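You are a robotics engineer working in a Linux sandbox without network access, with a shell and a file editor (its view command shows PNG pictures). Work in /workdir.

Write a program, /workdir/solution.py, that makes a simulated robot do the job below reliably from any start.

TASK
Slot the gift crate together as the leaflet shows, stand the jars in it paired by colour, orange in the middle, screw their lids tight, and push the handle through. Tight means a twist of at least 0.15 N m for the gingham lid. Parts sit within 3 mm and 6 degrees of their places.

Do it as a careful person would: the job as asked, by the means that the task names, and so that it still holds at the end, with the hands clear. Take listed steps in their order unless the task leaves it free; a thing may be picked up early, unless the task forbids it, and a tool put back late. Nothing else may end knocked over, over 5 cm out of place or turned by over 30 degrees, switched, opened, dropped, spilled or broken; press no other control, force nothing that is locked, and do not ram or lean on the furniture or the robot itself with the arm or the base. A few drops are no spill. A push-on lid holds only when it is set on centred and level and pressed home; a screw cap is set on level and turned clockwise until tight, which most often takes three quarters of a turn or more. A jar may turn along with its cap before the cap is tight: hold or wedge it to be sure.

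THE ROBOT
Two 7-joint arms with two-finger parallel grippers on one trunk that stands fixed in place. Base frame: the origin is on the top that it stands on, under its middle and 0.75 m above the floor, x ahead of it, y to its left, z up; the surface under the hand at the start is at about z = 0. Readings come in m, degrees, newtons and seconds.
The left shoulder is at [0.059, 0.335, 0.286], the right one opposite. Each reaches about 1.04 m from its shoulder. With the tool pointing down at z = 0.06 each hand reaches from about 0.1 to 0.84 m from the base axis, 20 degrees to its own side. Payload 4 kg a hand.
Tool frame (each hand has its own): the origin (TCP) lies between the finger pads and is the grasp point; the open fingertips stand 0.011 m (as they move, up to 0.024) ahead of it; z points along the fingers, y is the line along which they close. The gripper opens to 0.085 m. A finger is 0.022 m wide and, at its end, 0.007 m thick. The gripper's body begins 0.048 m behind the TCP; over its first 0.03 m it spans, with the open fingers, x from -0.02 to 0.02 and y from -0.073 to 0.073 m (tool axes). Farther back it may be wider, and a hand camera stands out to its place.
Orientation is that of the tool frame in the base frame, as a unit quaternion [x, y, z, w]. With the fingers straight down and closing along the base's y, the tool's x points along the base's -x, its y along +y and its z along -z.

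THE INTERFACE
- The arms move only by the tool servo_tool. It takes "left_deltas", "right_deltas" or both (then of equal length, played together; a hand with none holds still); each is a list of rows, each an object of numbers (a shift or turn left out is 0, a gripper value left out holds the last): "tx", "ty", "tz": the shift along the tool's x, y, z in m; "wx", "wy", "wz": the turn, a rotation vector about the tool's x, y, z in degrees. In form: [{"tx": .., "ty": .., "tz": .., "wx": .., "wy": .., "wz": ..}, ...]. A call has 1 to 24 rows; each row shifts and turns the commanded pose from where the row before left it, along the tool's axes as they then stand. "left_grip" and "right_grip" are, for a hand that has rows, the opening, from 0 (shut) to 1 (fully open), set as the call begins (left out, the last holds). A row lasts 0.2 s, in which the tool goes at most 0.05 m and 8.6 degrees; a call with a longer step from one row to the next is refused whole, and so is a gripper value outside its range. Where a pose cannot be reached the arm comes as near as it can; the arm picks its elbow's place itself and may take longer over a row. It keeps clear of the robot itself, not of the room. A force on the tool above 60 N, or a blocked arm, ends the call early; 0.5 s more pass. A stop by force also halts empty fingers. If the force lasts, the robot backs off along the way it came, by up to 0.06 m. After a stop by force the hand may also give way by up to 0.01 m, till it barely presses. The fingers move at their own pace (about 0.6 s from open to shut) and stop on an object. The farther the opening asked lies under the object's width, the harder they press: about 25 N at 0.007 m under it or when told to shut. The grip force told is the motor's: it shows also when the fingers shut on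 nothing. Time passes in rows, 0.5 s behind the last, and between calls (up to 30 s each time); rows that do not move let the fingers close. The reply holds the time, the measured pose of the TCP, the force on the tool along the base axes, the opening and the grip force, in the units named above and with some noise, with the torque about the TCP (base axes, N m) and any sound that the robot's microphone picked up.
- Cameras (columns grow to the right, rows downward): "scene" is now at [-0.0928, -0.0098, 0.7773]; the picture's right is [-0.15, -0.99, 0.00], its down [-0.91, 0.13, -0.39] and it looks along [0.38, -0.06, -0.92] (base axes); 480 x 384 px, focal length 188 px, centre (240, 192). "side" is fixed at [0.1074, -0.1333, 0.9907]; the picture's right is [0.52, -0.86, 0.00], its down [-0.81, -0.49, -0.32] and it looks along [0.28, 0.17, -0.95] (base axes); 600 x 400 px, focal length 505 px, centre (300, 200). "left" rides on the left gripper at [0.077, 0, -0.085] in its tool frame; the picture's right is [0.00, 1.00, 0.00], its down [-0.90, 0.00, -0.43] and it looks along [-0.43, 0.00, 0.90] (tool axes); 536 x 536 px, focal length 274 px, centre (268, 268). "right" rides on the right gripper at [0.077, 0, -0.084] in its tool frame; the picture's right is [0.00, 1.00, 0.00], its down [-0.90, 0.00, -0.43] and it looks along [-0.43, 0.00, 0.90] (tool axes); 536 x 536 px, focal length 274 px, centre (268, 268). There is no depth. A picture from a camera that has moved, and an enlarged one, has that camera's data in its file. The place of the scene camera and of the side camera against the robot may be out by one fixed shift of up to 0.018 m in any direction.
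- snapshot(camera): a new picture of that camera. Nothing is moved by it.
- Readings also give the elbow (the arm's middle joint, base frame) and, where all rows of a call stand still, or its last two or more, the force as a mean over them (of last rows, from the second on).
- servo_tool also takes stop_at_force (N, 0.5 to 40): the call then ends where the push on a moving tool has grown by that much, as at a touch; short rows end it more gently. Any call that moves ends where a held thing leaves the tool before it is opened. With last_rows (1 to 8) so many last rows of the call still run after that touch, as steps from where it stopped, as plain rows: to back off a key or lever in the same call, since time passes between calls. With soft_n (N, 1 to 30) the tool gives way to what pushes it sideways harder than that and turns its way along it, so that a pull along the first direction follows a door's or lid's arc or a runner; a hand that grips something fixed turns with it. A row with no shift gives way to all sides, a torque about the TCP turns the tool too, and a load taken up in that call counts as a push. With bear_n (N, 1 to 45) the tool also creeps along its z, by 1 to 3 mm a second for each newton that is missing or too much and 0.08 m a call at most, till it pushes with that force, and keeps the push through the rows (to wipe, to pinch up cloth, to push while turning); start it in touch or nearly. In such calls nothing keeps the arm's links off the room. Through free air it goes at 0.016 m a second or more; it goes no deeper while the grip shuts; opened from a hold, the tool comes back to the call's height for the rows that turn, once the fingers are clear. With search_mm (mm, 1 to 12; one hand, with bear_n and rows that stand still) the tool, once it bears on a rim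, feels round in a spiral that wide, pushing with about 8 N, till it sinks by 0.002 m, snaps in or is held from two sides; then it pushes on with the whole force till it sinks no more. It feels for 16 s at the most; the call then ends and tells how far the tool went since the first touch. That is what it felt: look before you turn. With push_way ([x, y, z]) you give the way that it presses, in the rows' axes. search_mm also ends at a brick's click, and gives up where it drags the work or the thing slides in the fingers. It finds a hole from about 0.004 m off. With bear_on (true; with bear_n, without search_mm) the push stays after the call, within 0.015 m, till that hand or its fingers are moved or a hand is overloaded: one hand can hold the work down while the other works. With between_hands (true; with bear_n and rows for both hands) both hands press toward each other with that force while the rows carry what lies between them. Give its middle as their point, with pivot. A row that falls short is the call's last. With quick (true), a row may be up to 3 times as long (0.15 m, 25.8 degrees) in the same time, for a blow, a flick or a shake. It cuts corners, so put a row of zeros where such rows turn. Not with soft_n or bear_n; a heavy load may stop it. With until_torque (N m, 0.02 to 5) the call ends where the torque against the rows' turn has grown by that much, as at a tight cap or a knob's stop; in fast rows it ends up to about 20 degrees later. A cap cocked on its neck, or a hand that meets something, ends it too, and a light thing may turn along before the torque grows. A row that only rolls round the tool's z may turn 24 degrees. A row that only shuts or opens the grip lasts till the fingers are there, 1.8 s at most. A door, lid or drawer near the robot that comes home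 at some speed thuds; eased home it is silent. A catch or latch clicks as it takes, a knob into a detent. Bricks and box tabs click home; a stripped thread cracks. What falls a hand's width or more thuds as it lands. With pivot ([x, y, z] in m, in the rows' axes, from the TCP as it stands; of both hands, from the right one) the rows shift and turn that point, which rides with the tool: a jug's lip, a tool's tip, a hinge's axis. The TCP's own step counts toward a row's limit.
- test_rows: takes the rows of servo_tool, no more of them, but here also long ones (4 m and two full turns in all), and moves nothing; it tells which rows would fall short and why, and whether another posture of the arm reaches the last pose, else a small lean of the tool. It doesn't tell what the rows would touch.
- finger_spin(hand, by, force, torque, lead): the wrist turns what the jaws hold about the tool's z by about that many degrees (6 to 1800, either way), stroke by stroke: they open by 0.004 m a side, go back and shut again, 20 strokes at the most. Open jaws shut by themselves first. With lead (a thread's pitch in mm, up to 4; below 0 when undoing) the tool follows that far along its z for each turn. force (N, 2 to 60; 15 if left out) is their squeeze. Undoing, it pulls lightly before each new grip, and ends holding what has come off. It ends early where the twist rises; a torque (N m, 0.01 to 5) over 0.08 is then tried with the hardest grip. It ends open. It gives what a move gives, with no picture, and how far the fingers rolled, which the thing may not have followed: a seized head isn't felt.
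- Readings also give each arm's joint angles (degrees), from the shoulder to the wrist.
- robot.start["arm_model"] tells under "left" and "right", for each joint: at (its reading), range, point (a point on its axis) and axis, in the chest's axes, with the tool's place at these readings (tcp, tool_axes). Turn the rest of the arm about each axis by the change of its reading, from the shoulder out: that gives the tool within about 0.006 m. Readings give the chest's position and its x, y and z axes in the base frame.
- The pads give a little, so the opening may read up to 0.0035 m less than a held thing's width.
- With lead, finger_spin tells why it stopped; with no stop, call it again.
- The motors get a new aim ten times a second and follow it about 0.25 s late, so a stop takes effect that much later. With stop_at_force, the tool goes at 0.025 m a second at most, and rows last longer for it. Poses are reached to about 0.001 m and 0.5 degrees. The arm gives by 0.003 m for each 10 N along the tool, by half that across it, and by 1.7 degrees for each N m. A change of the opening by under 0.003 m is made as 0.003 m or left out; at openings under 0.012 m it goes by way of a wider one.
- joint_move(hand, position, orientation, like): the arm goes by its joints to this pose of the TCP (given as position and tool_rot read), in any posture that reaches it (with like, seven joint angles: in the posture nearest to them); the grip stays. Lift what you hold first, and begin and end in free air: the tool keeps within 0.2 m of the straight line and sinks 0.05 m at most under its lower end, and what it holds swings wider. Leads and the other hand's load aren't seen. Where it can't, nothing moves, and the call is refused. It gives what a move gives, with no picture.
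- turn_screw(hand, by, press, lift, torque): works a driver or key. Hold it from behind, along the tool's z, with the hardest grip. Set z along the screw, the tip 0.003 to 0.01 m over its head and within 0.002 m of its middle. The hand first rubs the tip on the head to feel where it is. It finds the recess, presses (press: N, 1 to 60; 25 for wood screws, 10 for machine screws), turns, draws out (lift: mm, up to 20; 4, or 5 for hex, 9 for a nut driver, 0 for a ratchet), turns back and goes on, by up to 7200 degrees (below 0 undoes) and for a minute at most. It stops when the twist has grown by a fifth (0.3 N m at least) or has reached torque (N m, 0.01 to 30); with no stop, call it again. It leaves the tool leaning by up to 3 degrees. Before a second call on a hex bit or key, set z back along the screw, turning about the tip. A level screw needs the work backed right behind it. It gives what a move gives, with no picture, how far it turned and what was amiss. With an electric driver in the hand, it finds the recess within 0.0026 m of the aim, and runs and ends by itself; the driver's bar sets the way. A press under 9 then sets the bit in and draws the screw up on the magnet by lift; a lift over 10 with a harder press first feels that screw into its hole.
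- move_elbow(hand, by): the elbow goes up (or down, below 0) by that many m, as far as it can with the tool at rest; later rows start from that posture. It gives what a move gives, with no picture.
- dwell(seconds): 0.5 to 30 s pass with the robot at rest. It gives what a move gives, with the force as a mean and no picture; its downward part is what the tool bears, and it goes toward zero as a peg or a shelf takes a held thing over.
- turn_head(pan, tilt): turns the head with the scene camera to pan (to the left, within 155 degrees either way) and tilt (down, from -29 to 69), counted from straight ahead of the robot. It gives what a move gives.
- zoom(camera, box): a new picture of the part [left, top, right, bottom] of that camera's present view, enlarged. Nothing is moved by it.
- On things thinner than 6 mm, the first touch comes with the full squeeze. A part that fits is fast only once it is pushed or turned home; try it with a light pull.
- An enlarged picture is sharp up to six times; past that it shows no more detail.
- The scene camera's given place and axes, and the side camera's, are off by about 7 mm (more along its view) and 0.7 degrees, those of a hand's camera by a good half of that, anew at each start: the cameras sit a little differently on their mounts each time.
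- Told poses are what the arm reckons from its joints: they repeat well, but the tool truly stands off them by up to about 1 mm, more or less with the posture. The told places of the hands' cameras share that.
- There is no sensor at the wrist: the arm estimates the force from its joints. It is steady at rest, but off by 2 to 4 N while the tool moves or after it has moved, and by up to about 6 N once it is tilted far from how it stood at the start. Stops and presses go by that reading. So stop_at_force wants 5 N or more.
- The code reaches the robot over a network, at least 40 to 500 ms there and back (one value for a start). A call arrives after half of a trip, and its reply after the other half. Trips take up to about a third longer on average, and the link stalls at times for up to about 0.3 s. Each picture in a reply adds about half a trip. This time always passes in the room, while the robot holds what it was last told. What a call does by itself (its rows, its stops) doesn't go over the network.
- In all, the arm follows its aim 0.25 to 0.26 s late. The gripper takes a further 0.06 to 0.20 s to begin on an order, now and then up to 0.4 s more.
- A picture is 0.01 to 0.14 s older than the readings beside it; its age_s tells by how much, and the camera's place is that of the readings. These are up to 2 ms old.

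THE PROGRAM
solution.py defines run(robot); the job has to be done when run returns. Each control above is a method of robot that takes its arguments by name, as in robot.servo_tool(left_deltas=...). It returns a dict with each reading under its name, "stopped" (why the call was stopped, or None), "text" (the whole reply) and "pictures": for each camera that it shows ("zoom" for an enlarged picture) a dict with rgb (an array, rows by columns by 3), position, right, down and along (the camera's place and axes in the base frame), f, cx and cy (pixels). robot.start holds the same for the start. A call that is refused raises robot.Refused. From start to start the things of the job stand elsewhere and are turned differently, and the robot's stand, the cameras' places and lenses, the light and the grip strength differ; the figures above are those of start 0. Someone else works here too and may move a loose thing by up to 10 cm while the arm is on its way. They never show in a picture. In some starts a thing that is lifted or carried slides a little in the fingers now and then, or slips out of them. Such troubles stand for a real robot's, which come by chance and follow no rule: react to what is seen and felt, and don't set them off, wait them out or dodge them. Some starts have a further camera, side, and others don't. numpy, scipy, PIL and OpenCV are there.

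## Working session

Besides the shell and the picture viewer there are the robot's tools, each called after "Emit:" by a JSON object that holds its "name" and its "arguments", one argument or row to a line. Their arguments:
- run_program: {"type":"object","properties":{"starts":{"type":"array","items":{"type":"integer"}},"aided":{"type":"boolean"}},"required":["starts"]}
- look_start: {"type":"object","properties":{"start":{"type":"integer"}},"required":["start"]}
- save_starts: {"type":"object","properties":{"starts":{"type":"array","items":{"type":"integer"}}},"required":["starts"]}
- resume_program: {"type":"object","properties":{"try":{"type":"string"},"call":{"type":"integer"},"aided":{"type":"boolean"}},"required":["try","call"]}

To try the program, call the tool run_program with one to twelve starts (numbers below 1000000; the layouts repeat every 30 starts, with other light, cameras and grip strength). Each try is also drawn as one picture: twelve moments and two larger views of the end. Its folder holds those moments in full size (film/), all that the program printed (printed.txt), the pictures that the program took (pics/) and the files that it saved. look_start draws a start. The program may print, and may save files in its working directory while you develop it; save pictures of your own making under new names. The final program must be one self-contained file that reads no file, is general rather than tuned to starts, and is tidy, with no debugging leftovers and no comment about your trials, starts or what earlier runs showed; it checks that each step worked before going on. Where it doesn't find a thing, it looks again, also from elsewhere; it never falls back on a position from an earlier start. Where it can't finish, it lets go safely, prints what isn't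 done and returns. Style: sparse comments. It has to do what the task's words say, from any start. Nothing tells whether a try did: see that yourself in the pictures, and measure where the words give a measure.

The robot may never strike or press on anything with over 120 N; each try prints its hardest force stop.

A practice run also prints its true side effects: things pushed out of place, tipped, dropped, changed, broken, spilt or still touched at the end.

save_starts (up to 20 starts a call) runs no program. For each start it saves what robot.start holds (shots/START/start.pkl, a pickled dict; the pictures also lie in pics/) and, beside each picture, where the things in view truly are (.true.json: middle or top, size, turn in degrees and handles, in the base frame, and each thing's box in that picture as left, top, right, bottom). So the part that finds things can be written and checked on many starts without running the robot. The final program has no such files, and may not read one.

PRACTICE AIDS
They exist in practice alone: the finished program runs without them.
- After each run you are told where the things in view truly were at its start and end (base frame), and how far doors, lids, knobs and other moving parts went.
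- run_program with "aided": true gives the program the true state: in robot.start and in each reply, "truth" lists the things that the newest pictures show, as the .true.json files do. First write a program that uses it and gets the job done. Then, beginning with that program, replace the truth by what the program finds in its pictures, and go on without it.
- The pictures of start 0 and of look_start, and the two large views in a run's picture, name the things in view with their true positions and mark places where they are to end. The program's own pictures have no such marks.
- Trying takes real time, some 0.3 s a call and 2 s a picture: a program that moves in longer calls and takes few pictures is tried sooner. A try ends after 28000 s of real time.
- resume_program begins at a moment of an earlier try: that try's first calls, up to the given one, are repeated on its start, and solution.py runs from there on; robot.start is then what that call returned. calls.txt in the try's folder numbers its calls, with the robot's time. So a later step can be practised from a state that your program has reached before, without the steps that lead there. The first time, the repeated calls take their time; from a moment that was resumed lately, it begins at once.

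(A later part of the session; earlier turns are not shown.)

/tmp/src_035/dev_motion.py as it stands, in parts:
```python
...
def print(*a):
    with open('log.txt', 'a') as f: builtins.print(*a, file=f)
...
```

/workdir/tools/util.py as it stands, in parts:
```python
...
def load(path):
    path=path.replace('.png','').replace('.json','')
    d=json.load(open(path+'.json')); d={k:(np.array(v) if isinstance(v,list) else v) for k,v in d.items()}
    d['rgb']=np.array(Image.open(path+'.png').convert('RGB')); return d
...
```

Emit:
{"name": "run_program", "arguments": {
  "starts": [10,19,22,23,24,25],
  "aided": true
}}

```text
start 10: the program ran to its end; ended at 2053 s after 1093 calls; force stops 0; side effects: none; picture: runs/035_start10/film.png
truly, at the start (base frame, m): crate end middle [0.348, 0.22, 0.072], turned -90.0 degrees; crate side middle [0.515, 0.27, 0.028], turned -90.0 degrees; short divider middle [0.455, 0.07, 0.024], turned -90.0 degrees; crate end middle [0.292, 0.22, 0.072], turned -90.0 degrees; crate side middle [0.463, 0.27, 0.028], turned -90.0 degrees; short divider middle [0.455, -0.07, 0.024], turned -90.0 degrees; long divider middle [0.381, 0.276, 0.024], turned -86.0 degrees; little cherry jam jar middle [0.506, -0.143, 0.035], turned 24.0 degrees; little cherry jam jar middle [0.437, -0.25, 0.035], turned -90.0 degrees; little apricot jam jar middle [0.535, -0.24, 0.035], turned 90.0 degrees; little apricot jam jar middle [0.437, -0.33, 0.035], turned -90.0 degrees; little grape jam jar middle [0.513, -0.33, 0.035], turned -90.0 degrees; little grape jam jar middle [0.437, -0.17, 0.035], turned -90.0 degrees; crate handle middle [0.515, 0.0, 0.023], turned 0.0 degrees; gingham lid middle [0.361, -0.17, 0.015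], turned -90.0 degrees; gingham lid middle [0.189, -0.181, 0.006], turned -18.0 degrees
truly, at the end (base frame, m): crate end middle [0.341, 0.083, 0.073], turned 179.0 degrees; crate side middle [0.396, -0.001, 0.04], turned -91.0 degrees; short divider middle [0.34, -0.028, 0.036], turned 177.0 degrees; crate end middle [0.339, -0.084, 0.073], turned 179.0 degrees; crate side middle [0.284, 0.0, 0.04], turned -91.0 degrees; short divider middle [0.34, 0.028, 0.036], turned 0.0 degrees; long divider middle [0.34, 0.0, 0.036], turned -90.0 degrees; little cherry jam jar middle [0.312, 0.057, 0.047], turned -2.0 degrees; little cherry jam jar middle [0.37, 0.056, 0.047], turned -89.0 degrees; little apricot jam jar middle [0.368, 0.001, 0.047], turned 2.0 degrees; little apricot jam jar middle [0.313, 0.002, 0.047], turned -90.0 degrees; little grape jam jar middle [0.368, -0.058, 0.047], turned -89.0 degrees; little grape jam jar middle [0.311, -0.057, 0.047], turned 180.0 degrees; crate handle middle [0.34, 0.0, 0.12], turned -1.0 degrees; gingham lid middle [0.368, 0.002, 0.071], turned 123.0 degrees; gingham lid middle [0.368, -0.058, 0.071], turned 152.0 degrees
end: the left arm was stopped: the held thing left the tool (forced)
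apricot jar: the right arm was stopped: the held thing left the tool (forced)
grape jar: the right arm was stopped: the held thing left the tool (forced)
grape jar: the right arm was stopped: the held thing left the tool (forced)
The crate is packed.

start 19: the program ran to its end; ended at 849 s after 433 calls; force stops 0; side effects: none; picture: runs/035_start19/film.png
truly, at the start (base frame, m): crate end middle [0.348, 0.22, 0.072], turned -90.0 degrees; crate side middle [0.515, 0.27, 0.028], turned -90.0 degrees; short divider middle [0.565, 0.172, 0.008], turned 90.0 degrees; crate end middle [0.292, 0.22, 0.072], turned -90.0 degrees; crate side middle [0.463, 0.27, 0.028], turned -90.0 degrees; short divider middle [0.46, -0.056, 0.024], turned -131.0 degrees; long divider middle [0.408, 0.27, 0.024], turned -90.0 degrees; little cherry jam jar middle [0.532, -0.181, 0.035], turned -119.0 degrees; little cherry jam jar middle [0.476, -0.264, 0.035], turned 34.0 degrees; little apricot jam jar middle [0.611, -0.316, 0.026], turned 110.0 degrees; little apricot jam jar middle [0.437, -0.33, 0.035], turned -90.0 degrees; little grape jam jar middle [0.513, -0.33, 0.035], turned -90.0 degrees; little grape jam jar middle [0.437, -0.17, 0.035], turned -90.0 degrees; crate handle middle [0.515, 0.0, 0.023], turned 0.0 degrees; gingham lid middle [0.361, -0.17, 0.015], turned -90.0 degrees; gingham lid middle [0.293, -0.185, 0.015], turned -2.0 degrees
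truly, at the end (base frame, m): crate end middle [0.34, -0.091, 0.073], turned -1.0 degrees; crate side middle [0.285, -0.004, 0.04], turned -90.0 degrees; short divider middle [0.565, 0.172, 0.008], turned 90.0 degrees; crate end middle [0.342, 0.08, 0.073], turned 179.0 degrees; crate side middle [0.396, -0.005, 0.04], turned -91.0 degrees; short divider middle [0.345, -0.274, 0.024], turned 120.0 degrees; long divider middle [0.353, -0.005, 0.042], turned 82.0 degrees; little cherry jam jar middle [0.532, -0.181, 0.035], turned -119.0 degrees; little cherry jam jar middle [0.476, -0.264, 0.035], turned 34.0 degrees; little apricot jam jar middle [0.611, -0.316, 0.026], turned 110.0 degrees; little apricot jam jar middle [0.437, -0.33, 0.035], turned -90.0 degrees; little grape jam jar middle [0.513, -0.33, 0.035], turned -90.0 degrees; little grape jam jar middle [0.437, -0.17, 0.035], turned -90.0 degrees; crate handle middle [0.515, 0.0, 0.023], turned 0.0 degrees; gingham lid middle [0.361, -0.17, 0.015], turned -90.0 degrees; gingham lid middle [0.293, -0.185, 0.015], turned -2.0 degrees
long divider: the left arm was stopped: the held thing left the tool (forced)
short divider: the right arm was stopped: out of reach
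short divider: the right arm was stopped: out of reach
short divider: the right arm was stopped: out of reach
short divider: the right arm was stopped: out of reach
short divider: the right arm was stopped: out of reach
short divider: the right arm was stopped: out of reach
short divider: the right arm was stopped: out of reach
short divider: the right arm was stopped: out of reach
short divider: the right arm was stopped: out of reach
short divider: the right arm was stopped: out of reach
Stopped: the short divider would not go in
Not done: short divider, short divider, cherry jar, cherry jar, apricot jar, apricot jar, grape jar, grape jar, cherry lid, cherry lid, apricot lid, apricot lid, grape lid, grape lid, handle

start 22: the program ran to its end; ended at 2362 s after 1200 calls; force stops 0; side effects: none; picture: runs/035_start22/film.png
truly, at the start (base frame, m): crate end middle [0.348, 0.22, 0.072], turned -90.0 degrees; crate side middle [0.515, 0.27, 0.028], turned -90.0 degrees; short divider middle [0.455, 0.07, 0.024], turned -90.0 degrees; crate end middle [0.292, 0.22, 0.072], turned -90.0 degrees; crate side middle [0.463, 0.27, 0.028], turned -90.0 degrees; short divider middle [0.455, -0.07, 0.024], turned -90.0 degrees; long divider middle [0.237, 0.246, 0.015], turned 86.0 degrees; little cherry jam jar middle [0.513, -0.17, 0.035], turned -90.0 degrees; little cherry jam jar middle [0.437, -0.25, 0.035], turned -90.0 degrees; little apricot jam jar middle [0.513, -0.25, 0.035], turned -90.0 degrees; little apricot jam jar middle [0.427, -0.312, 0.035], turned 90.0 degrees; little grape jam jar middle [0.603, -0.328, 0.026], turned -75.0 degrees; little grape jam jar middle [0.437, -0.17, 0.035], turned -90.0 degrees; crate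 handle middle [0.515, 0.0, 0.023], turned 0.0 degrees; gingham lid middle [0.361, -0.17, 0.015], turned -90.0 degrees; gingham lid middle [0.286, -0.17, 0.015], turned -90.0 degrees
truly, at the end (base frame, m): crate end middle [0.341, -0.084, 0.073], turned -180.0 degrees; crate side middle [0.284, 0.0, 0.04], turned -90.0 degrees; short divider middle [0.34, 0.029, 0.036], turned -179.0 degrees; crate end middle [0.34, 0.084, 0.073], turned 0.0 degrees; crate side middle [0.396, 0.001, 0.04], turned -90.0 degrees; short divider middle [0.341, -0.027, 0.036], turned 179.0 degrees; long divider middle [0.341, 0.001, 0.036], turned 91.0 degrees; little cherry jam jar middle [0.369, 0.057, 0.047], turned 1.0 degrees; little cherry jam jar middle [0.311, 0.057, 0.047], turned 90.0 degrees; little apricot jam jar middle [0.368, 0.003, 0.047], turned -87.0 degrees; little apricot jam jar middle [0.313, 0.001, 0.047], turned 179.0 degrees; little grape jam jar middle [0.311, -0.056, 0.047], turned -89.0 degrees; little grape jam jar middle [0.37, -0.056, 0.047], turned 0.0 degrees; crate handle middle [0.341, 0.0, 0.12], turned 0.0 degrees; gingham lid middle [0.37, -0.056, 0.071], turned 120.0 degrees; gingham lid middle [0.313, 0.001, 0.071], turned 44.0 degrees
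end: the left arm was stopped: the held thing left the tool (forced)
side: the left arm was stopped: the held thing left the tool (forced)
long divider: the right arm was stopped: the held thing left the tool (forced)
cherry jar: the right arm was stopped: the held thing left the tool (forced)
cherry jar: the right arm was stopped: the held thing left the tool (forced)
grape jar: the right arm was stopped: stopped in row 1 (right hand): the held thing left the tool; the commanded pose is now the measured one
grape jar: the left arm was stopped: the held thing left the tool (forced)
apricot lid: the right arm was stopped: the held thing left the tool (forced)
apricot lid: the lid was set down for a new grip
The crate is packed.

start 23: the program ran to its end; ended at 2692 s after 1307 calls; force stops 0; side effects: gc lid4 on the floor; picture: runs/035_start23/film.png
truly, at the start (base frame, m): crate end middle [0.348, 0.22, 0.072], turned -90.0 degrees; crate side middle [0.515, 0.27, 0.028], turned -90.0 degrees; short divider middle [0.224, 0.134, 0.021], turned 159.0 degrees; crate end middle [0.292, 0.22, 0.072], turned -90.0 degrees; crate side middle [0.463, 0.27, 0.028], turned -90.0 degrees; short divider middle [0.455, -0.07, 0.024], turned -90.0 degrees; long divider middle [0.434, 0.232, 0.024], turned -88.0 degrees; little cherry jam jar middle [0.513, -0.17, 0.035], turned -90.0 degrees; little cherry jam jar middle [0.437, -0.25, 0.035], turned -90.0 degrees; little apricot jam jar middle [0.513, -0.25, 0.035], turned -90.0 degrees; little apricot jam jar middle [0.437, -0.33, 0.035], turned -90.0 degrees; little grape jam jar middle [0.513, -0.33, 0.035], turned -90.0 degrees; little grape jam jar middle [0.437, -0.17, 0.035], turned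 -90.0 degrees; crate handle middle [0.515, 0.0, 0.023], turned 0.0 degrees; gingham lid middle [0.36, -0.148, 0.015], turned 148.0 degrees; gingham lid middle [0.191, -0.05, 0.006], turned -26.0 degrees
truly, at the end (base frame, m): crate end middle [0.34, -0.084, 0.073], turned 180.0 degrees; crate side middle [0.284, 0.0, 0.04], turned -90.0 degrees; short divider middle [0.34, 0.029, 0.036], turned -1.0 degrees; crate end middle [0.34, 0.084, 0.073], turned 179.0 degrees; crate side middle [0.397, 0.0, 0.04], turned -90.0 degrees; short divider middle [0.339, -0.027, 0.036], turned -178.0 degrees; long divider middle [0.34, 0.001, 0.036], turned -92.0 degrees; little cherry jam jar middle [0.368, 0.057, 0.047], turned -89.0 degrees; little cherry jam jar middle [0.31, 0.057, 0.047], turned -89.0 degrees; little apricot jam jar middle [0.368, 0.001, 0.047], turned -88.0 degrees; little apricot jam jar middle [0.31, 0.0, 0.047], turned -1.0 degrees; little grape jam jar middle [0.368, -0.056, 0.047], turned -1.0 degrees; little grape jam jar middle [0.311, -0.056, 0.047], turned -90.0 degrees; crate handle middle [0.515, 0.0, 0.023], turned 0.0 degrees; gingham lid middle [0.31, 0.057, 0.071], turned 90.0 degrees; gingham lid middle [0.368, -0.056, 0.071], turned 58.0 degrees
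end: the left arm was stopped: the held thing left the tool (forced)
cherry jar: the jar was not gripped
grape jar: the right arm was stopped: the held thing left the tool (forced)
grape jar: the jar was set down for a new grip
apricot lid: the right arm was stopped: the held thing left the tool (forced)
grape lid: no grape lid is to be found
grape lid: no grape lid is to be found
grape lid: no grape lid is to be found
grape lid: no grape lid is to be found
grape lid: no grape lid is to be found
grape lid: no grape lid is to be found
grape lid: no grape lid is to be found
grape lid: no grape lid is to be found
grape lid: no grape lid is to be found
grape lid: no grape lid is to be found
Stopped: the grape lid would not go in
Not done: grape lid, handle

start 24: the program ran to its end; ended at 2103 s after 1089 calls; force stops 0; side effects: none; picture: runs/035_start24/film.png
truly, at the start (base frame, m): crate end middle [0.348, 0.22, 0.072], turned -90.0 degrees; crate side middle [0.515, 0.27, 0.028], turned -90.0 degrees; short divider middle [0.455, 0.07, 0.024], turned -90.0 degrees; crate end middle [0.292, 0.22, 0.072], turned -90.0 degrees; crate side middle [0.463, 0.27, 0.028], turned -90.0 degrees; short divider middle [0.455, -0.07, 0.024], turned -90.0 degrees; long divider middle [0.408, 0.27, 0.024], turned -90.0 degrees; little cherry jam jar middle [0.513, -0.17, 0.035], turned -90.0 degrees; little cherry jam jar middle [0.437, -0.25, 0.035], turned -90.0 degrees; little apricot jam jar middle [0.536, -0.236, 0.035], turned 170.0 degrees; little apricot jam jar middle [0.437, -0.33, 0.035], turned -90.0 degrees; little grape jam jar middle [0.513, -0.33, 0.035], turned -90.0 degrees; little grape jam jar middle [0.437, -0.17, 0.035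], turned -90.0 degrees; crate handle middle [0.515, 0.0, 0.023], turned 0.0 degrees; gingham lid middle [0.361, -0.17, 0.015], turned -90.0 degrees; gingham lid middle [0.199, -0.11, 0.006], turned -66.0 degrees
truly, at the end (base frame, m): crate end middle [0.34, -0.084, 0.073], turned 180.0 degrees; crate side middle [0.283, 0.0, 0.04], turned -90.0 degrees; short divider middle [0.34, -0.027, 0.036], turned -3.0 degrees; crate end middle [0.34, 0.084, 0.073], turned 180.0 degrees; crate side middle [0.395, 0.0, 0.04], turned -90.0 degrees; short divider middle [0.34, 0.029, 0.036], turned 179.0 degrees; long divider middle [0.34, 0.001, 0.036], turned 90.0 degrees; little cherry jam jar middle [0.311, 0.057, 0.047], turned -91.0 degrees; little cherry jam jar middle [0.369, 0.057, 0.047], turned -89.0 degrees; little apricot jam jar middle [0.367, 0.002, 0.047], turned -89.0 degrees; little apricot jam jar middle [0.312, 0.001, 0.047], turned -1.0 degrees; little grape jam jar middle [0.31, -0.055, 0.047], turned -91.0 degrees; little grape jam jar middle [0.368, -0.056, 0.047], turned 179.0 degrees; crate handle middle [0.339, 0.0, 0.12], turned 0.0 degrees; gingham lid middle [0.311, 0.057, 0.071], turned 135.0 degrees; gingham lid middle [0.367, 0.002, 0.071], turned 91.0 degrees
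long divider: the left arm was stopped: the held thing left the tool (forced)
cherry jar: the right arm was stopped: the held thing left the tool (forced)
grape jar: the right arm was stopped: the held thing left the tool (forced)
grape lid: the lid was set down for a new grip
grape lid: the lid was set down for a new grip
handle: the right arm was stopped: the held thing left the tool (forced)
The crate is packed.

start 25: the program ran to its end; ended at 2391 s after 1259 calls; force stops 0; side effects: none; picture: runs/035_start25/film.png
truly, at the start (base frame, m): crate end middle [0.348, 0.22, 0.072], turned -90.0 degrees; crate side middle [0.515, 0.27, 0.028], turned -90.0 degrees; short divider middle [0.485, 0.064, 0.024], turned -94.0 degrees; crate end middle [0.292, 0.22, 0.072], turned -90.0 degrees; crate side middle [0.463, 0.27, 0.028], turned -90.0 degrees; short divider middle [0.541, -0.088, 0.024], turned 88.0 degrees; long divider middle [0.408, 0.27, 0.024], turned -90.0 degrees; little cherry jam jar middle [0.508, -0.185, 0.035], turned -131.0 degrees; little cherry jam jar middle [0.437, -0.25, 0.035], turned -90.0 degrees; little apricot jam jar middle [0.505, -0.265, 0.035], turned -7.0 degrees; little apricot jam jar middle [0.437, -0.33, 0.035], turned -90.0 degrees; little grape jam jar middle [0.513, -0.33, 0.035], turned -90.0 degrees; little grape jam jar middle [0.437, -0.17, 0.035], turned -90.0 degrees; crate handle middle [0.515, 0.0, 0.023], turned 0.0 degrees; gingham lid middle [0.361, -0.17, 0.015], turned -90.0 degrees; gingham lid middle [0.292, -0.148, 0.015], turned -127.0 degrees
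truly, at the end (base frame, m): crate end middle [0.503, 0.064, 0.037], turned 45.0 degrees; crate side middle [0.254, 0.224, 0.032], turned -94.0 degrees; short divider middle [0.485, 0.129, 0.024], turned 106.0 degrees; crate end middle [0.308, 0.308, 0.075], turned 177.0 degrees; crate side middle [0.363, 0.219, 0.064], turned -95.0 degrees; short divider middle [0.432, 0.114, 0.024], turned 105.0 degrees; long divider middle [0.459, 0.122, 0.024], turned -165.0 degrees; little cherry jam jar middle [0.368, 0.14, 0.031], turned -165.0 degrees; little cherry jam jar middle [0.305, 0.139, 0.031], turned 112.0 degrees; little apricot jam jar middle [0.369, 0.009, 0.047], turned -180.0 degrees; little apricot jam jar middle [0.313, 0.008, 0.047], turned 180.0 degrees; little grape jam jar middle [0.37, -0.046, 0.047], turned -1.0 degrees; little grape jam jar middle [0.312, -0.048, 0.047], turned -90.0 degrees; crate handle middle [0.291, 0.252, 0.115], turned 141.0 degrees; gingham lid middle [0.298, 0.161, 0.031], turned -163.0 degrees; gingham lid middle [0.362, 0.162, 0.031], turned 15.0 degrees
short divider: the left arm was stopped: the held thing left the tool (forced)
cherry jar: the right arm was stopped: the held thing left the tool (forced)
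cherry lid: the right arm was stopped: the held thing left the tool (forced)
apricot lid: the right arm was stopped: the held thing left the tool (forced)
apricot lid: the right arm was stopped: the held thing left the tool (forced)
grape lid: the left arm was stopped: the held thing left the tool (forced)
handle: the left arm was stopped: the held thing left the tool (forced)
handle: the crate is not where it was
handle: the crate is not where it was
handle: the crate is not where it was
handle: the crate is not where it was
handle: the crate is not where it was
handle: the crate is not where it was
handle: the crate is not where it was
handle: the crate is not where it was
handle: the crate is not where it was
Stopped: the handle would not go in
Not done: handle
```

```bash
cd /workdir; awk '/=== step 19/{f=1} f' runs/035_start25/log.txt | grep -v stock | cut -c1-170 | head -50
```

```text
1151 2164 === step 19 handle real 2013
1151 2164 plan direct handle 46.83 left [ 0.5158  0.0942  0.0388 89.8625 -0.1191  0.0003] 0.026
1155 2175 seen handle err [ 0.1 -0.7 -0.8] true [0.515 0.    0.023] yaw 90.0/0.0 tilt 90.1/90
1155 2175 plan direct handle 9.563 left [ 0.5151  0.0938  0.0425 89.9818 -0.1021  0.    ] 0.026
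1158 2178 seen handle err [-0.  -0.2 -1. ] true [0.515 0.    0.023] yaw 90.1/0.0 tilt 90.5/90
1158 2178 plan direct handle 9.564 left [ 0.5149  0.0945  0.0416 90.0619 -0.5388 -0.0006] 0.026
1162 2184 grip handle 0.0116 0.012
1166 2189 held before handle err [ 0.5 -0.  -1.3] true [0.342 0.207 0.173] yaw 142.1/35.0 tilt 90.2/91
1166 2189 held 0.96 handle err [-0.1  0.3 -1.3] true [0.342 0.207 0.173] yaw -112.6/35.0 tilt 89.4/91
1169 2195 crate 0.764 [340.8  -0.5   0.4] y-0.50
1171 2197 end 0.8869 [-0.7006  0.0914  0.8377]
1174 2204 end 0.8781 [ 0.0534  0.1473 -0.022 ]
1174 2204 tip 0.9413 [ 0.9507 -0.9577 -0.2181]
1174 2204 handle handle err [ 0.6 -0.8 -0.2] true [0.342 0.195 0.122] yaw -106.9/35.0 tilt 89.4/91
1175 2206 miss [-0.3505  0.0022  0.4142] -0.0001684
1176 2206 end 0.8669 [-0.0137  0.275  -0.0364]
1178 2208 crate 0.7607 [340.3  -0.9   1.4] y-0.41
1178 2208 end 0.8514 [0.317  0.6373 0.8012]
1178 2208 entered False 0.000783 0.01173
1178 2208 entered handle err [ 0.5 -0.5  0.5] true [0.342 0.175 0.121] yaw 1.2/25.0 tilt 90.0/90
1184 2219 end 0.8611 [0.2638 0.0728 0.2159]
1187 2227 end 0.8908 [-0.2206 -0.1555  0.4608]
1187 2227 tip 0.9344 [-0.4749  0.0239 -0.6663]
1187 2227 handle handle err [ 0.1 -0.9 -0.1] true [0.34  0.028 0.12 ] yaw -26.7/30.0 tilt 89.8/90
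1190 2227 DROPPING handle [342.4  32.1  98.1] y-102.59 tilt 75
1190 2231   .. the held thing left the tool (forced)  
1193 2240 TROUBLE the left arm was stopped: the held thing left the tool (forced)
1198 2249 crate 0.4056 [323.3  11.4   0.2] y-0.06
1198 2249 TROUBLE the crate is not where it was
1200 2254 crate 0.3476 [341.5  51.7  -0.6] y-0.42
1200 2254 TROUBLE the crate is not where it was
1202 2258 crate 0.3415 [340.7  64.8   1.2] y-14.59
1202 2258 TROUBLE the crate is not where it was
1204 2262 crate 0.375 [339.4   3.   -2.8] y-0.19
1204 2262 TROUBLE the crate is not where it was
1206 2266 crate 0.4049 [340.7   2.8  -0.4] y-2.72
1206 2266 TROUBLE the crate is not where it was
1208 2270 crate 0.4564 [340.2  -1.3   0.7] y-0.24
1211 2278 held before handle err [-0.6  2.3  8.9] true [0.342 0.203 0.163] yaw -49.7/85.0 tilt 89.8/101
1211 2278 held 0.78 handle err [-0.8  2.   8.8] true [0.342 0.203 0.163] yaw -86.8/85.0 tilt 87.4/101
1214 2284 crate 0.3558 [331.3  63.2  -1.8] y6.45
1217 2293 TROUBLE the crate is not where it was
1222 2303 crate 0.4233 [338.8  -2.2   1.8] y-0.93
1222 2303 TROUBLE the crate is not where it was
1225 2314 crate 0.4708 [328.8  -2.7   1.4] y-0.08
1228 2323 held before handle err [ 0.7 -1.9 -7.4] true [0.328 0.206 0.179] yaw 140.0/55.0 tilt 90.2/94
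1228 2323 held 0.62 handle err [ 0.7 -1.6 -7.9] true [0.328 0.206 0.179] yaw 121.2/55.0 tilt 90.3/94
1231 2329 crate 0.3609 [338.8  64.5  -0.4] y3.13
1234 2338 TROUBLE the crate is not where it was
1239 2348 crate 0.4517 [329.1   5.6   0.3] y-0.21
```

```bash
cd /workdir; awk '/=== step 4/{f=1} f' runs/035_start19/log.txt | grep -v -e stock -e ' crate ' | cut -c1-200 | head -48
```

```text
167 322 === step 4 long divider real 385
167 322 plan direct long divider 1.921 left [  0.4076   0.2637   0.0515  90.003  -12.      -0.0006] 0.022
170 327 seen long divider err [-0.5 -0.8  0. ] true [0.408 0.27  0.024] yaw 90.0/-90.0 tilt 0.0/0
170 327 plan direct long divider 1.921 left [  0.4075   0.2636   0.0515  90.0141 -12.      -0.003 ] 0.022
173 331 seen long divider err [-0.5 -0.8  0. ] true [0.408 0.27  0.024] yaw 90.1/-90.0 tilt 0.0/0
173 331 plan direct long divider 1.921 left [  0.4075   0.2636   0.0515  90.0616 -12.      -0.0129] 0.022
177 338 grip long divider 0.008 0.008
182 340 DROPPING long divider [407.9 281.5 110.6] y90.07 tilt 0
182 344   .. the held thing left the tool (forced)  
182 344 TROUBLE the left arm was stopped: the held thing left the tool (forced)
201 379 found long divider ((None [0.37  0.282 0.022] 0.92 139) (None [0.661 0.309 0.015] 0.41 0))
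201 379 plan handed long divider 46.11 right [  0.3528   0.2547   0.0418 -91.2382  -0.9208 -41.2457] 0.022
203 412 test right right hand would fall short: row 9 (row 9: the arm would meet the other arm; short by 0.091 m and 0.0 degrees; another posture of the arm reaches the last pose)
203 412 plan handed long divider 47.01 right [  0.354    0.3107   0.0418 -91.2382  -0.9208 -41.2457] 0.022
204 412 test right right hand would fall short: row 9, 10 (row 9: the arm would meet the other arm; short by 0.009 m and 0.0 degrees; no clear posture reaches the last pose from here; it does with the
204 412 plan handed long divider 49.81 right [  0.3524   0.2407   0.0418 -91.2382  -0.9208 -41.2457] 0.022
208 423 seen long divider err [-0.4 -0.3  1.5] true [0.371 0.283 0.022] yaw 88.7/-91.0 tilt 139.7/140
208 423 plan handed long divider 40.14 right [  0.3519   0.2426   0.0446 -95.6706 -14.079  -39.354 ] 0.022
209 423 test right right hand would fall short: row 7, 8, 9 (row 7: the arm would meet the other arm; short by 0.002 m and 3.0 degrees; no clear posture reaches the last pose from here; it does with t
209 423 plan handed long divider 42.98 right [  0.3534   0.3252   0.0448 -82.3399  24.9761 -38.3106] 0.022
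212 431 seen long divider err [-0.5 -0.3  1. ] true [0.371 0.283 0.022] yaw 88.7/-91.0 tilt 140.1/140
212 431 plan handed long divider 36.58 right [  0.3545   0.3517   0.0442 -86.9853  12.1393 -39.6208] 0.022
213 431 test right right hand would fall short: row 3, 4, 5 (row 3: the arm would meet the other arm; short by 0.013 m and 4.0 degrees; another posture of the arm reaches the last pose)
213 431 plan handed long divider 39.09 right [  0.3525   0.2201   0.0427 -91.361   -0.889  -39.9391] 0.022
216 437 seen long divider err [-0.5 -0.3  1.1] true [0.371 0.283 0.022] yaw 88.7/-91.0 tilt 140.1/140
216 437 plan handed long divider 35.67 right [  0.3544   0.2971   0.0428 -91.3311  -0.9203 -39.869 ] 0.022
217 437 test right right hand would fall short: row 1, 2, 3, 4, 5 (row 1: the arm would meet the other arm; short by 0.007 m and 0.0 degrees; no clear posture reaches the last pose from here; it does 
217 437 plan handed long divider 35.94 right [  0.3527   0.2271   0.0428 -91.3311  -0.9203 -39.869 ] 0.022
221 448 grip long divider 0.008 0.008
227 460 meeting [   0.4032   -0.0226    0.309  -242.8718   84.6894   -4.4506] [  0.4367   0.0223   0.2507 243.2516 -84.9391  -4.665 ] [  -1.6   33.3   -1.9  128.6   89.3  -82.9 -168.2]
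229 464 offered 0.84 long divider err [-1.5  0.1 -0.1] true [ 0.433 -0.001  0.257] yaw -9.6/170.0 tilt 94.0/95
229 464 moved by (0.003903 1.496) [ 50.2  26.4   6.9  51.2  -2.8 102.5 -83.2]
231 468 offered 0.83 long divider err [-1.1 -0.7  1.4] true [0.433 0.    0.257] yaw -9.6/170.0 tilt 93.5/94
231 468 moved by (0.001522 0.9876) [ -5.3  42.4   6.8 123.8 -82.8  89.8  16.5]
234 474 grip long divider 0.008 0.008
241 491 held before long divider err [-1.2  1.3  0. ] true [ 0.341 -0.002  0.118] yaw -54.9/125.0 tilt 0.2/1
241 491 held 0.75 long divider err [-0.2 -0.2  0.3] true [ 0.341 -0.002  0.118] yaw -55.0/125.0 tilt 0.8/1
242 491 test right right hand would fall short: row 8, 9 (row 8: joint 6, 7 at its end (1 is at the shoulder); short by 0.022 m and 13.0 degrees; another posture of the arm reaches the last pose)
243 491 test right right hand would fall short: row 9, 10, 11 (row 9: joint 6, 7 at its end (1 is at the shoulder); short by 0.019 m and 6.0 degrees; another posture of the arm reaches the last pose)
244 491 test right right hand would fall short: row 9, 10, 11 (row 9: joint 6, 7 at its end (1 is at the shoulder); short by 0.026 m and 7.0 degrees; another posture of the arm reaches the last pose)
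245 491 test right right hand would fall short: row 8, 9 (row 8: joint 6, 7 at its end (1 is at the shoulder); short by 0.021 m and 10.0 degrees; another posture of the arm reaches the last pose)
246 491 test right right hand would fall short: row 8, 9 (row 8: joint 6, 7 at its end (1 is at the shoulder); short by 0.023 m and 11.0 degrees; another posture of the arm reaches the last pose)
247 491 test right right hand would fall short: row 8, 9 (row 8: joint 6, 7 at its end (1 is at the shoulder); short by 0.02 m and 11.0 degrees; another posture of the arm reaches the last pose)
248 491 test right right hand would fall short: row 7, 8, 9 (row 7: joint 6, 7 at its end (1 is at the shoulder); short by 0.004 m and 2.0 degrees; another posture of the arm reaches the last pose)
249 491 test right right hand would fall short: row 7, 8 (row 7: joint 6, 7 at its end (1 is at the shoulder); short by 0.03 m and 10.0 degrees; another posture of the arm reaches the last pose)
250 491 test right right hand would fall short: row 10, 11, 12 (row 10: joint 6, 7 at its end (1 is at the shoulder); short by 0.015 m and 6.0 degrees; another posture of the arm reaches the last pose
251 491 test right right hand would fall short: row 8, 9 (row 8: joint 6, 7 at its end (1 is at the shoulder); short by 0.021 m and 9.0 degrees; another posture of the arm reaches the last pose)
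252 491 test right right hand would fall short: row 8, 9 (row 8: joint 6, 7 at its end (1 is at the shoulder); short by 0.024 m and 12.0 degrees; another posture of the arm reaches the last pose)
```

```bash
cd /workdir; awk '$1>252' runs/035_start19/log.txt | grep -v -e stock -e ' crate ' -e ' test ' | cut -c1-190 | head -42; grep -h -A3 meeting runs/035*/log.txt | grep -e meeting -e offered | cut -c1-170
```

```text
254 494 held before long divider err [-1.1  1.4 -0.2] true [ 0.341 -0.002  0.088] yaw -54.9/125.0 tilt 0.1/1
254 494 held 0.76 long divider err [-0.1 -0.1  0.1] true [ 0.341 -0.002  0.088] yaw -55.0/125.0 tilt 0.8/1
257 503   .. stopped in row 2 (left hand): the force on the tool changed by as much as was asked; the commanded p  
257 503 lowered 0 0 -8.581e-05
257 503 lowered long divider err [ 0.3  1.5 -0.1] true [ 0.34  -0.002  0.036] yaw -90.0/90.0 tilt 0.2/0
263 509 placed 0.90 long divider err [-0.6 -0.5 -0. ] true [ 0.34  -0.002  0.036] yaw -90.0/90.0 tilt 0.0/0
263 509 === step 5 short divider real 591
263 509 plan direct short divider 10.16 right [   0.4786   -0.0342    0.0515 -130.7351   -9.0928    7.8308] 0.022
267 521 seen short divider err [-0.6 -0.3 -0. ] true [ 0.46  -0.056  0.024] yaw 49.3/-131.0 tilt 0.0/0
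267 521 plan direct short divider 10.16 right [   0.4786   -0.034     0.0515 -130.7348   -9.0929    7.8307] 0.022
270 526 seen short divider err [-0.4 -0.2 -0. ] true [ 0.46  -0.056  0.024] yaw 49.2/-131.0 tilt 0.0/0
270 526 plan direct short divider 10.16 right [   0.4788   -0.034     0.0515 -130.7809   -9.0866    7.838 ] 0.022
274 533 grip short divider 0.008 0.008
278 539 held before short divider err [-0.9  0.   0.3] true [ 0.34  -0.03   0.116] yaw -0.2/180.0 tilt 0.1/0
278 539 held 0.87 short divider err [-0.2  0.1  0.8] true [ 0.34  -0.03   0.116] yaw -0.2/180.0 tilt 0.3/0
279 539 side vantage [  0.3748   0.1041   0.2168 255.     -43.4667  11.6469]
282 547 sighted 0.89 short divider err [-0.3  0.1  0.4] true [ 0.34  -0.03   0.116] yaw -0.2/180.0 tilt 0.2/0
286 556 held before short divider err [-0.2  0.3  0.5] true [ 0.34  -0.03   0.085] yaw -0.2/180.0 tilt 0.2/0
286 556 held 0.85 short divider err [0.2 0.3 1.1] true [ 0.34  -0.03   0.085] yaw -0.2/180.0 tilt 0.4/0
288 561   .. stopped in row 12 (right hand): the force on the tool changed by as much as was asked; the commanded  
288 561 lowered 0 0 8.934e-05
288 561 lowered short divider err [-0.1  0.1  0. ] true [ 0.34  -0.029  0.036] yaw -0.1/180.0 tilt 0.2/0
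293 566   .. out of reach  (right hand out of reach, approached as far as the arm can: row 3 (row 3: joint 6, 7 at its end (1 is at the shoulder); short by 0.003 m and 2.0 degrees))
295 568   .. out of reach  (right hand out of reach, approached as far as the arm can: row 1 (row 1: joint 6, 7 at its end (1 is at the shoulder); short by 0.007 m and 6.0 degrees))
295 568 TROUBLE the right arm was stopped: out of reach
297 570   .. out of reach  (right hand out of reach, approached as far as the arm can: row 3 (row 3: joint 6, 7 at its end (1 is at the shoulder); short by 0.013 m and 0.0 degrees))
298 572   .. out of reach  (right hand out of reach, approached as far as the arm can: row 2 (row 2: joint 6, 7 at its end (1 is at the shoulder); short by 0.025 m and 0.0 degrees))
300 576 plan direct short divider 11.12 right [  0.305   -0.0287   0.0642  -0.12    -0.1725 -23.87  ] 0.022
302 581   .. out of reach  (right hand out of reach, approached as far as the arm can: row 16 (row 16: joint 6, 7 at its end (1 is at the shoulder); short by 0.004 m and 6.0 degrees))
304 583   .. out of reach  (right hand out of reach, approached as far as the arm can: row 1 (row 1: joint 6, 7 at its end (1 is at the shoulder); short by 0.004 m and 7.0 degrees))
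304 583 TROUBLE the right arm was stopped: out of reach
306 585   .. out of reach  (right hand out of reach, approached as far as the arm can: row 3 (row 3: joint 6, 7 at its end (1 is at the shoulder); short by 0.013 m and 0.0 degrees))
307 586   .. out of reach  (right hand out of reach, approached as far as the arm can: row 2 (row 2: joint 6, 7 at its end (1 is at the shoulder); short by 0.022 m and 0.0 degrees))
309 590 plan direct short divider 11.21 right [  0.305   -0.0287   0.0642  -0.12    -0.1725 -23.87  ] 0.022
311 594   .. out of reach  (right hand out of reach, approached as far as the arm can: row 12 (row 12: joint 6, 7 at its end (1 is at the shoulder); short by 0.004 m and 7.0 degrees))
313 596   .. out of reach  (right hand out of reach, approached as far as the arm can: row 1 (row 1: joint 6, 7 at its end (1 is at the shoulder); short by 0.005 m and 7.0 degrees))
313 596 TROUBLE the right arm was stopped: out of reach
315 599   .. out of reach  (right hand out of reach, approached as far as the arm can: row 3 (row 3: joint 6, 7 at its end (1 is at the shoulder); short by 0.013 m and 0.0 degrees))
316 600   .. out of reach  (right hand out of reach, approached as far as the arm can: row 2 (row 2: joint 6, 7 at its end (1 is at the shoulder); short by 0.019 m and 0.0 degrees))
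318 602 plan direct short divider 11.28 right [  0.305   -0.0287   0.0642  -0.12    -0.1725 -23.87  ] 0.022
321 609 seen short divider err [-1.2 -0.1  0. ] true [ 0.34  -0.029  0.036] yaw -0.1/180.0 tilt 0.0/0
321 609 plan direct short divider 12.94 right [  0.3038  -0.029    0.0641  -0.1396  -0.0585 -23.9999] 0.022
414 843 meeting [  0.42     0.024    0.2324 270.     -37.5     -0.    ] [ 0.4202 -0.0245  0.2476 -0.12   37.4639 -0.024 ] [ -9.8  24.4 -37.5 110.  -32.1  39.1 -89.7]
416 846 offered 0.81 jar err [0.2 0.3 2. ] true [0.42  0.    0.216] yaw -0.1/-1.0 tilt 39.3/37
418 849 offered 0.81 jar err [-0.   1.1  0.1] true [0.42  0.    0.216] yaw -1.2/-1.0 tilt 39.1/37
565 1166 meeting [   0.42     -0.0231    0.2284 -270.       45.       -0.    ] [  0.4196   0.0229   0.2523  -0.062  -44.9972  -0.0345] [  3.   22.4 -13.8 115.  -58.1  46.
567 1169 offered 0.79 jar err [ 2.4 -0.3 -1.8] true [ 0.419 -0.005  0.224] yaw 2.0/90.0 tilt 44.4/45
569 1172 offered 0.75 jar err [ 1.6 -0.9 -0.5] true [ 0.419 -0.005  0.224] yaw 0.2/90.0 tilt 45.0/45
227 460 meeting [   0.4032   -0.0226    0.309  -242.8718   84.6894   -4.4506] [  0.4367   0.0223   0.2507 243.2516 -84.9391  -4.665 ] [  -1.6   33.3   -1.9  128.6   89.3 
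229 464 offered 0.84 long divider err [-1.5  0.1 -0.1] true [ 0.433 -0.001  0.257] yaw -9.6/170.0 tilt 94.0/95
231 468 offered 0.83 long divider err [-1.1 -0.7  1.4] true [0.433 0.    0.257] yaw -9.6/170.0 tilt 93.5/94
128 273 meeting [  0.3876   0.0409   0.2141   0.1678 -45.0003   0.3182] [ 0.4533 -0.0393  0.2662  0.0876 44.7157  0.4498] [-36.6  43.4 -73.9 120.9   1.3  22.7 155. ]
130 278 offered 0.92 end err [-0.5  0.3 -0.6] true [0.454 0.004 0.223] yaw 0.1/180.0 tilt 44.8/45
132 282 offered 0.88 end err [-0.7  0.4  0.2] true [0.454 0.004 0.223] yaw -0.0/180.0 tilt 44.6/45
623 1300 meeting [  0.42    -0.0256   0.2301 -90.      52.5     -0.    ] [  0.4208   0.0254   0.2507 180.0884 -52.631    0.1282] [ -4.9  26.  -18.6 117.4 -65.7  48.5 129.
625 1304 offered 0.76 jar err [-0.5 -2.8 -1.3] true [ 0.42  -0.005  0.227] yaw 179.2/0.0 tilt 53.4/52
627 1306 offered 0.79 jar err [-0.2 -2.2 -0.4] true [ 0.42  -0.005  0.227] yaw 180.0/0.0 tilt 53.9/52
255 504 meeting [  0.4038   0.0202   0.2084 145.7154 -42.6779 -24.8051] [  0.4369  -0.0198   0.2721  29.909   42.7338 -24.586 ] [-28.1  39.2 -76.7 136.8 -42.  -21.7  52.4
257 509 offered 0.87 short divider err [ 0.  -1.2  1. ] true [0.437 0.001 0.231] yaw -5.4/-5.0 tilt 70.7/71
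259 514 offered 0.82 short divider err [-0.1 -1.3  1.1] true [0.437 0.001 0.231] yaw -5.4/-5.0 tilt 70.6/71
878 1669 meeting [  0.42    -0.023    0.2803 -90.      90.       0.    ] [  0.42     0.0233   0.2798 180.     -90.       0.    ] [-45.3  95.8 -91.8 122.   22.9  14.4  70.
880 1672 offered 0.76 lid [422.   -1.6 282.6] y-1.98 tilt 90.6
882 1676 offered 0.81 lid [419.9  -1.3 280.5] y0.72 tilt 90.8
1079 2052 meeting [  0.42     0.023    0.2802  90.     -90.       0.    ] [ 0.4205 -0.0227  0.2802  0.2292 89.9993  0.36  ] [-44.2 103.5 -99.3 122.   52.7  20.4  42.1]
1081 2056 offered 0.82 lid [420.5   0.9 280.4] y179.18 tilt 84.5
1083 2060 offered 0.84 lid [420.4   0.5 280.6] y-179.47 tilt 84.8
```

```bash
cd /workdir; python3 - <<'EOF'
import pickle
d=pickle.load(open('shots/0/start.pkl','rb'))
for j in d['arm_model']['right']['joints'] if isinstance(d['arm_model']['right'],dict) and 'joints' in d['arm_model']['right'] else [d['arm_model']['right']]: print(j)
print({k:v for k,v in d['arm_model']['right'].items() if k!='joints'})
EOF
cat tools/fk.py; grep -h -B1 -A1 "unwind" runs/03[1-5]*/log.txt | grep unw | cut -c1-100 | head
```

```text
{'at': [-35.87, 33.63, -77.63, 83.48, 32.76, 88.63, 139.75], 'range': [[-175.0, 175.0], [-126.0, 126.0], [-175.0, 175.0], [2.0, 145.0], [-175.0, 175.0], [-117.0, 117.0], [-175.0, 175.0]], 'point': [[0.06, -0.33, -0.1283], [0.0569, -0.3344, 0.0], [0.1475, -0.4078, 0.1752], [0.2386, -0.4719, 0.3538], [0.3942, -0.3331, 0.3524], [0.4749, -0.2646, 0.3499], [0.4749, -0.2644, 0.1825]], 'axis': [[0.0, 0.0, 1.0], [0.5859, 0.8104, 0.0], [-0.4488, 0.3245, -0.8326], [-0.5336, 0.6501, 0.541], [-0.7631, -0.6458, 0.0234], [-0.646, 0.7633, -0.0001], [-0.0004, -0.0002, 1.0]], 'slides': [False, False, False, False, False, False, False], 'tcp': [0.475,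 -0.2644, 0.0404], 'tool_axes': [[-1.0, 0.0002, -0.0004], [0.0002, 1.0, 0.0002], [0.0004, 0.0002, -1.0]]}
{'at': [-35.87, 33.63, -77.63, 83.48, 32.76, 88.63, 139.75], 'range': [[-175.0, 175.0], [-126.0, 126.0], [-175.0, 175.0], [2.0, 145.0], [-175.0, 175.0], [-117.0, 117.0], [-175.0, 175.0]], 'point': [[0.06, -0.33, -0.1283], [0.0569, -0.3344, 0.0], [0.1475, -0.4078, 0.1752], [0.2386, -0.4719, 0.3538], [0.3942, -0.3331, 0.3524], [0.4749, -0.2646, 0.3499], [0.4749, -0.2644, 0.1825]], 'axis': [[0.0, 0.0, 1.0], [0.5859, 0.8104, 0.0], [-0.4488, 0.3245, -0.8326], [-0.5336, 0.6501, 0.541], [-0.7631, -0.6458, 0.0234], [-0.646, 0.7633, -0.0001], [-0.0004, -0.0002, 1.0]], 'slides': [False, False, False, False, False, False, False], 'tcp': [0.475, -0.2644, 0.0404], 'tool_axes': [[-1.0, 0.0002, -0.0004], [0.0002, 1.0, 0.0002], [0.0004, 0.0002, -1.0]]}
import pickle, numpy as np
from scipy.spatial.transform import Rotation as Ro
s=pickle.load(open('/workdir/shots/0/start.pkl','rb'))
def fk(n,q):
    m=s['arm_model'][n]; T=np.eye(4); P=[]
    for k in range(7):
        p=np.array(m['point'][k]); P.append(T[:3,:3]@p+T[:3,3])
        R=Ro.from_rotvec(np.array(m['axis'][k])*np.radians(q[k]-m['at'][k])).as_matrix()
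        A=np.eye(4); A[:3,:3]=R; A[:3,3]=p-R@p; T=T@A
    return np.array(P)+[0,0,.2859], T[:3,:3]@m['tcp']+T[:3,3]+[0,0,.2859], T[:3,:3]@np.array(m['tool_axes']).T
if __name__=='__main__':
    for q in ([44,37,51,145,-53,25,113],[0,10,0,145,0,25,113],[100,40,100,145,-53,25,113],[61,30,71,140,-34,38,96]):
        P,t,R=fk('right',q); print(np.linalg.norm(P[5]-P[1]).round(4),np.linalg.norm(t-0.31*R[:,2]-[.059,-.335,.286]).round(4),t.round(4),P[3].round(3))
```

```bash
cd /workdir; grep -E "^(23[0-9]|24[0-2]) " runs/035_start19/drift.txt | grep ' r ' | cut -c1-150; cat > solution.py <<'EOF'
import numpy as np
def run(robot):
    r=robot.start; q=np.array(r['right_joint angles']); print(q, r['right_position'])
    for like in ([0,10,0,90,0,80,q[6]-180*np.sign(q[6])],):
        try:
            r=robot.joint_move(hand='right',position=list(r['right_position']),orientation=list(r['right_tool_rot']),like=[float(x) for x in like])
            print(r['right_joint angles'], r['time_s'], r['text'][:500])
        except robot.Refused as e: print('refused',e)
    print('arm_model' in robot.start)
EOF
```

```text
235 r - 2 0 ['right_grip'] [ 0.4  0.4  0.9 -0.5 -0.1 -0.4] [  -2.   33.   -2.  129.   89.  -83. -168.]
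236 r - 6 80 [] [-0.3  0.   0.4 -0.6 -0.2 -0.7] [ -12.   32.    2.  128.  102.  -90. -169.]
238 r - 29 336 [] [-1.8  0.3  1.  -0.2  0.1  0.1] [ -0.  15.  18.  85. 175. -81. -92.]
```

Emit:
{"name": "resume_program", "arguments": {
  "try": "035_start19",
  "call": 241
}}

```text
start 19: the program ran to its end; ended at 503 s after 1 calls; force stops 0; side effects: gc long is still touched; picture: runs/036_start19/film.png
truly, at the start (base frame, m): crate end middle [0.348, 0.22, 0.072], turned -90.0 degrees; crate side middle [0.515, 0.27, 0.028], turned -90.0 degrees; short divider middle [0.565, 0.172, 0.008], turned 90.0 degrees; crate end middle [0.292, 0.22, 0.072], turned -90.0 degrees; crate side middle [0.463, 0.27, 0.028], turned -90.0 degrees; short divider middle [0.46, -0.056, 0.024], turned -131.0 degrees; long divider middle [0.408, 0.27, 0.024], turned -90.0 degrees; little cherry jam jar middle [0.532, -0.181, 0.035], turned -119.0 degrees; little cherry jam jar middle [0.476, -0.264, 0.035], turned 34.0 degrees; little apricot jam jar middle [0.611, -0.316, 0.026], turned 110.0 degrees; little apricot jam jar middle [0.437, -0.33, 0.035], turned -90.0 degrees; little grape jam jar middle [0.513, -0.33, 0.035], turned -90.0 degrees; little grape jam jar middle [0.437, -0.17, 0.035], turned -90.0 degrees; crate handle middle [0.515, 0.0, 0.023], turned 0.0 degrees; gingham lid middle [0.361, -0.17, 0.015], turned -90.0 degrees; gingham lid middle [0.293, -0.185, 0.015], turned -2.0 degrees
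truly, at the end (base frame, m): crate end middle [0.34, -0.084, 0.073], turned 0.0 degrees; crate side middle [0.285, 0.0, 0.04], turned -90.0 degrees; short divider middle [0.565, 0.172, 0.008], turned 90.0 degrees; crate end middle [0.34, 0.084, 0.073], turned 180.0 degrees; crate side middle [0.397, 0.0, 0.04], turned -90.0 degrees; short divider middle [0.46, -0.056, 0.024], turned -131.0 degrees; long divider middle [0.341, -0.002, 0.118], turned 125.0 degrees; little cherry jam jar middle [0.532, -0.181, 0.035], turned -119.0 degrees; little cherry jam jar middle [0.476, -0.264, 0.035], turned 34.0 degrees; little apricot jam jar middle [0.611, -0.316, 0.026], turned 110.0 degrees; little apricot jam jar middle [0.437, -0.33, 0.035], turned -90.0 degrees; little grape jam jar middle [0.513, -0.33, 0.035], turned -90.0 degrees; little grape jam jar middle [0.437, -0.17, 0.035], turned -90.0 degrees; crate handle middle [0.515, 0.0, 0.023], turned 0.0 degrees; gingham lid middle [0.361, -0.17, 0.015], turned -90.0 degrees; gingham lid middle [0.293, -0.185, 0.015], turned -2.0 degrees
[ -0.4  15.3  18.1  84.6 175.3 -80.9 -91.7] [0.4686, -0.4297, 0.3307]
[-8.9, 15.1, 6.8, 84.4, -1.9, 80.5, 85.7] 503.1 time_s: 503.1
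left_position: [0.3433, -0.0046, 0.1452]
left_tool_rot: [0.882, -0.458, 0.094, 0.05]
left_force: [0.5, 0.1, 0.5]
left_torque: [0.16, -0.15, 0.15]
left_opening: 0.008
left_gripper_force: 22.5
left_joint angles: [64.7, 22.5, 21.1, 115.2, -18.5, 32.9, 23.7]
left_elbow: [0.1352, 0.1852, 0.6741]
right_position: [0.4691, -0.4299, 0.3307]
right_tool_rot: [0.82, 0.573, 0.001, 0.0]
right_force: [0.5, 0.1, -2.5]
right_torque: [0.21, -0.12, -0.07]
right_opening: 0.016
right_gripper_force: 0.1
True
```

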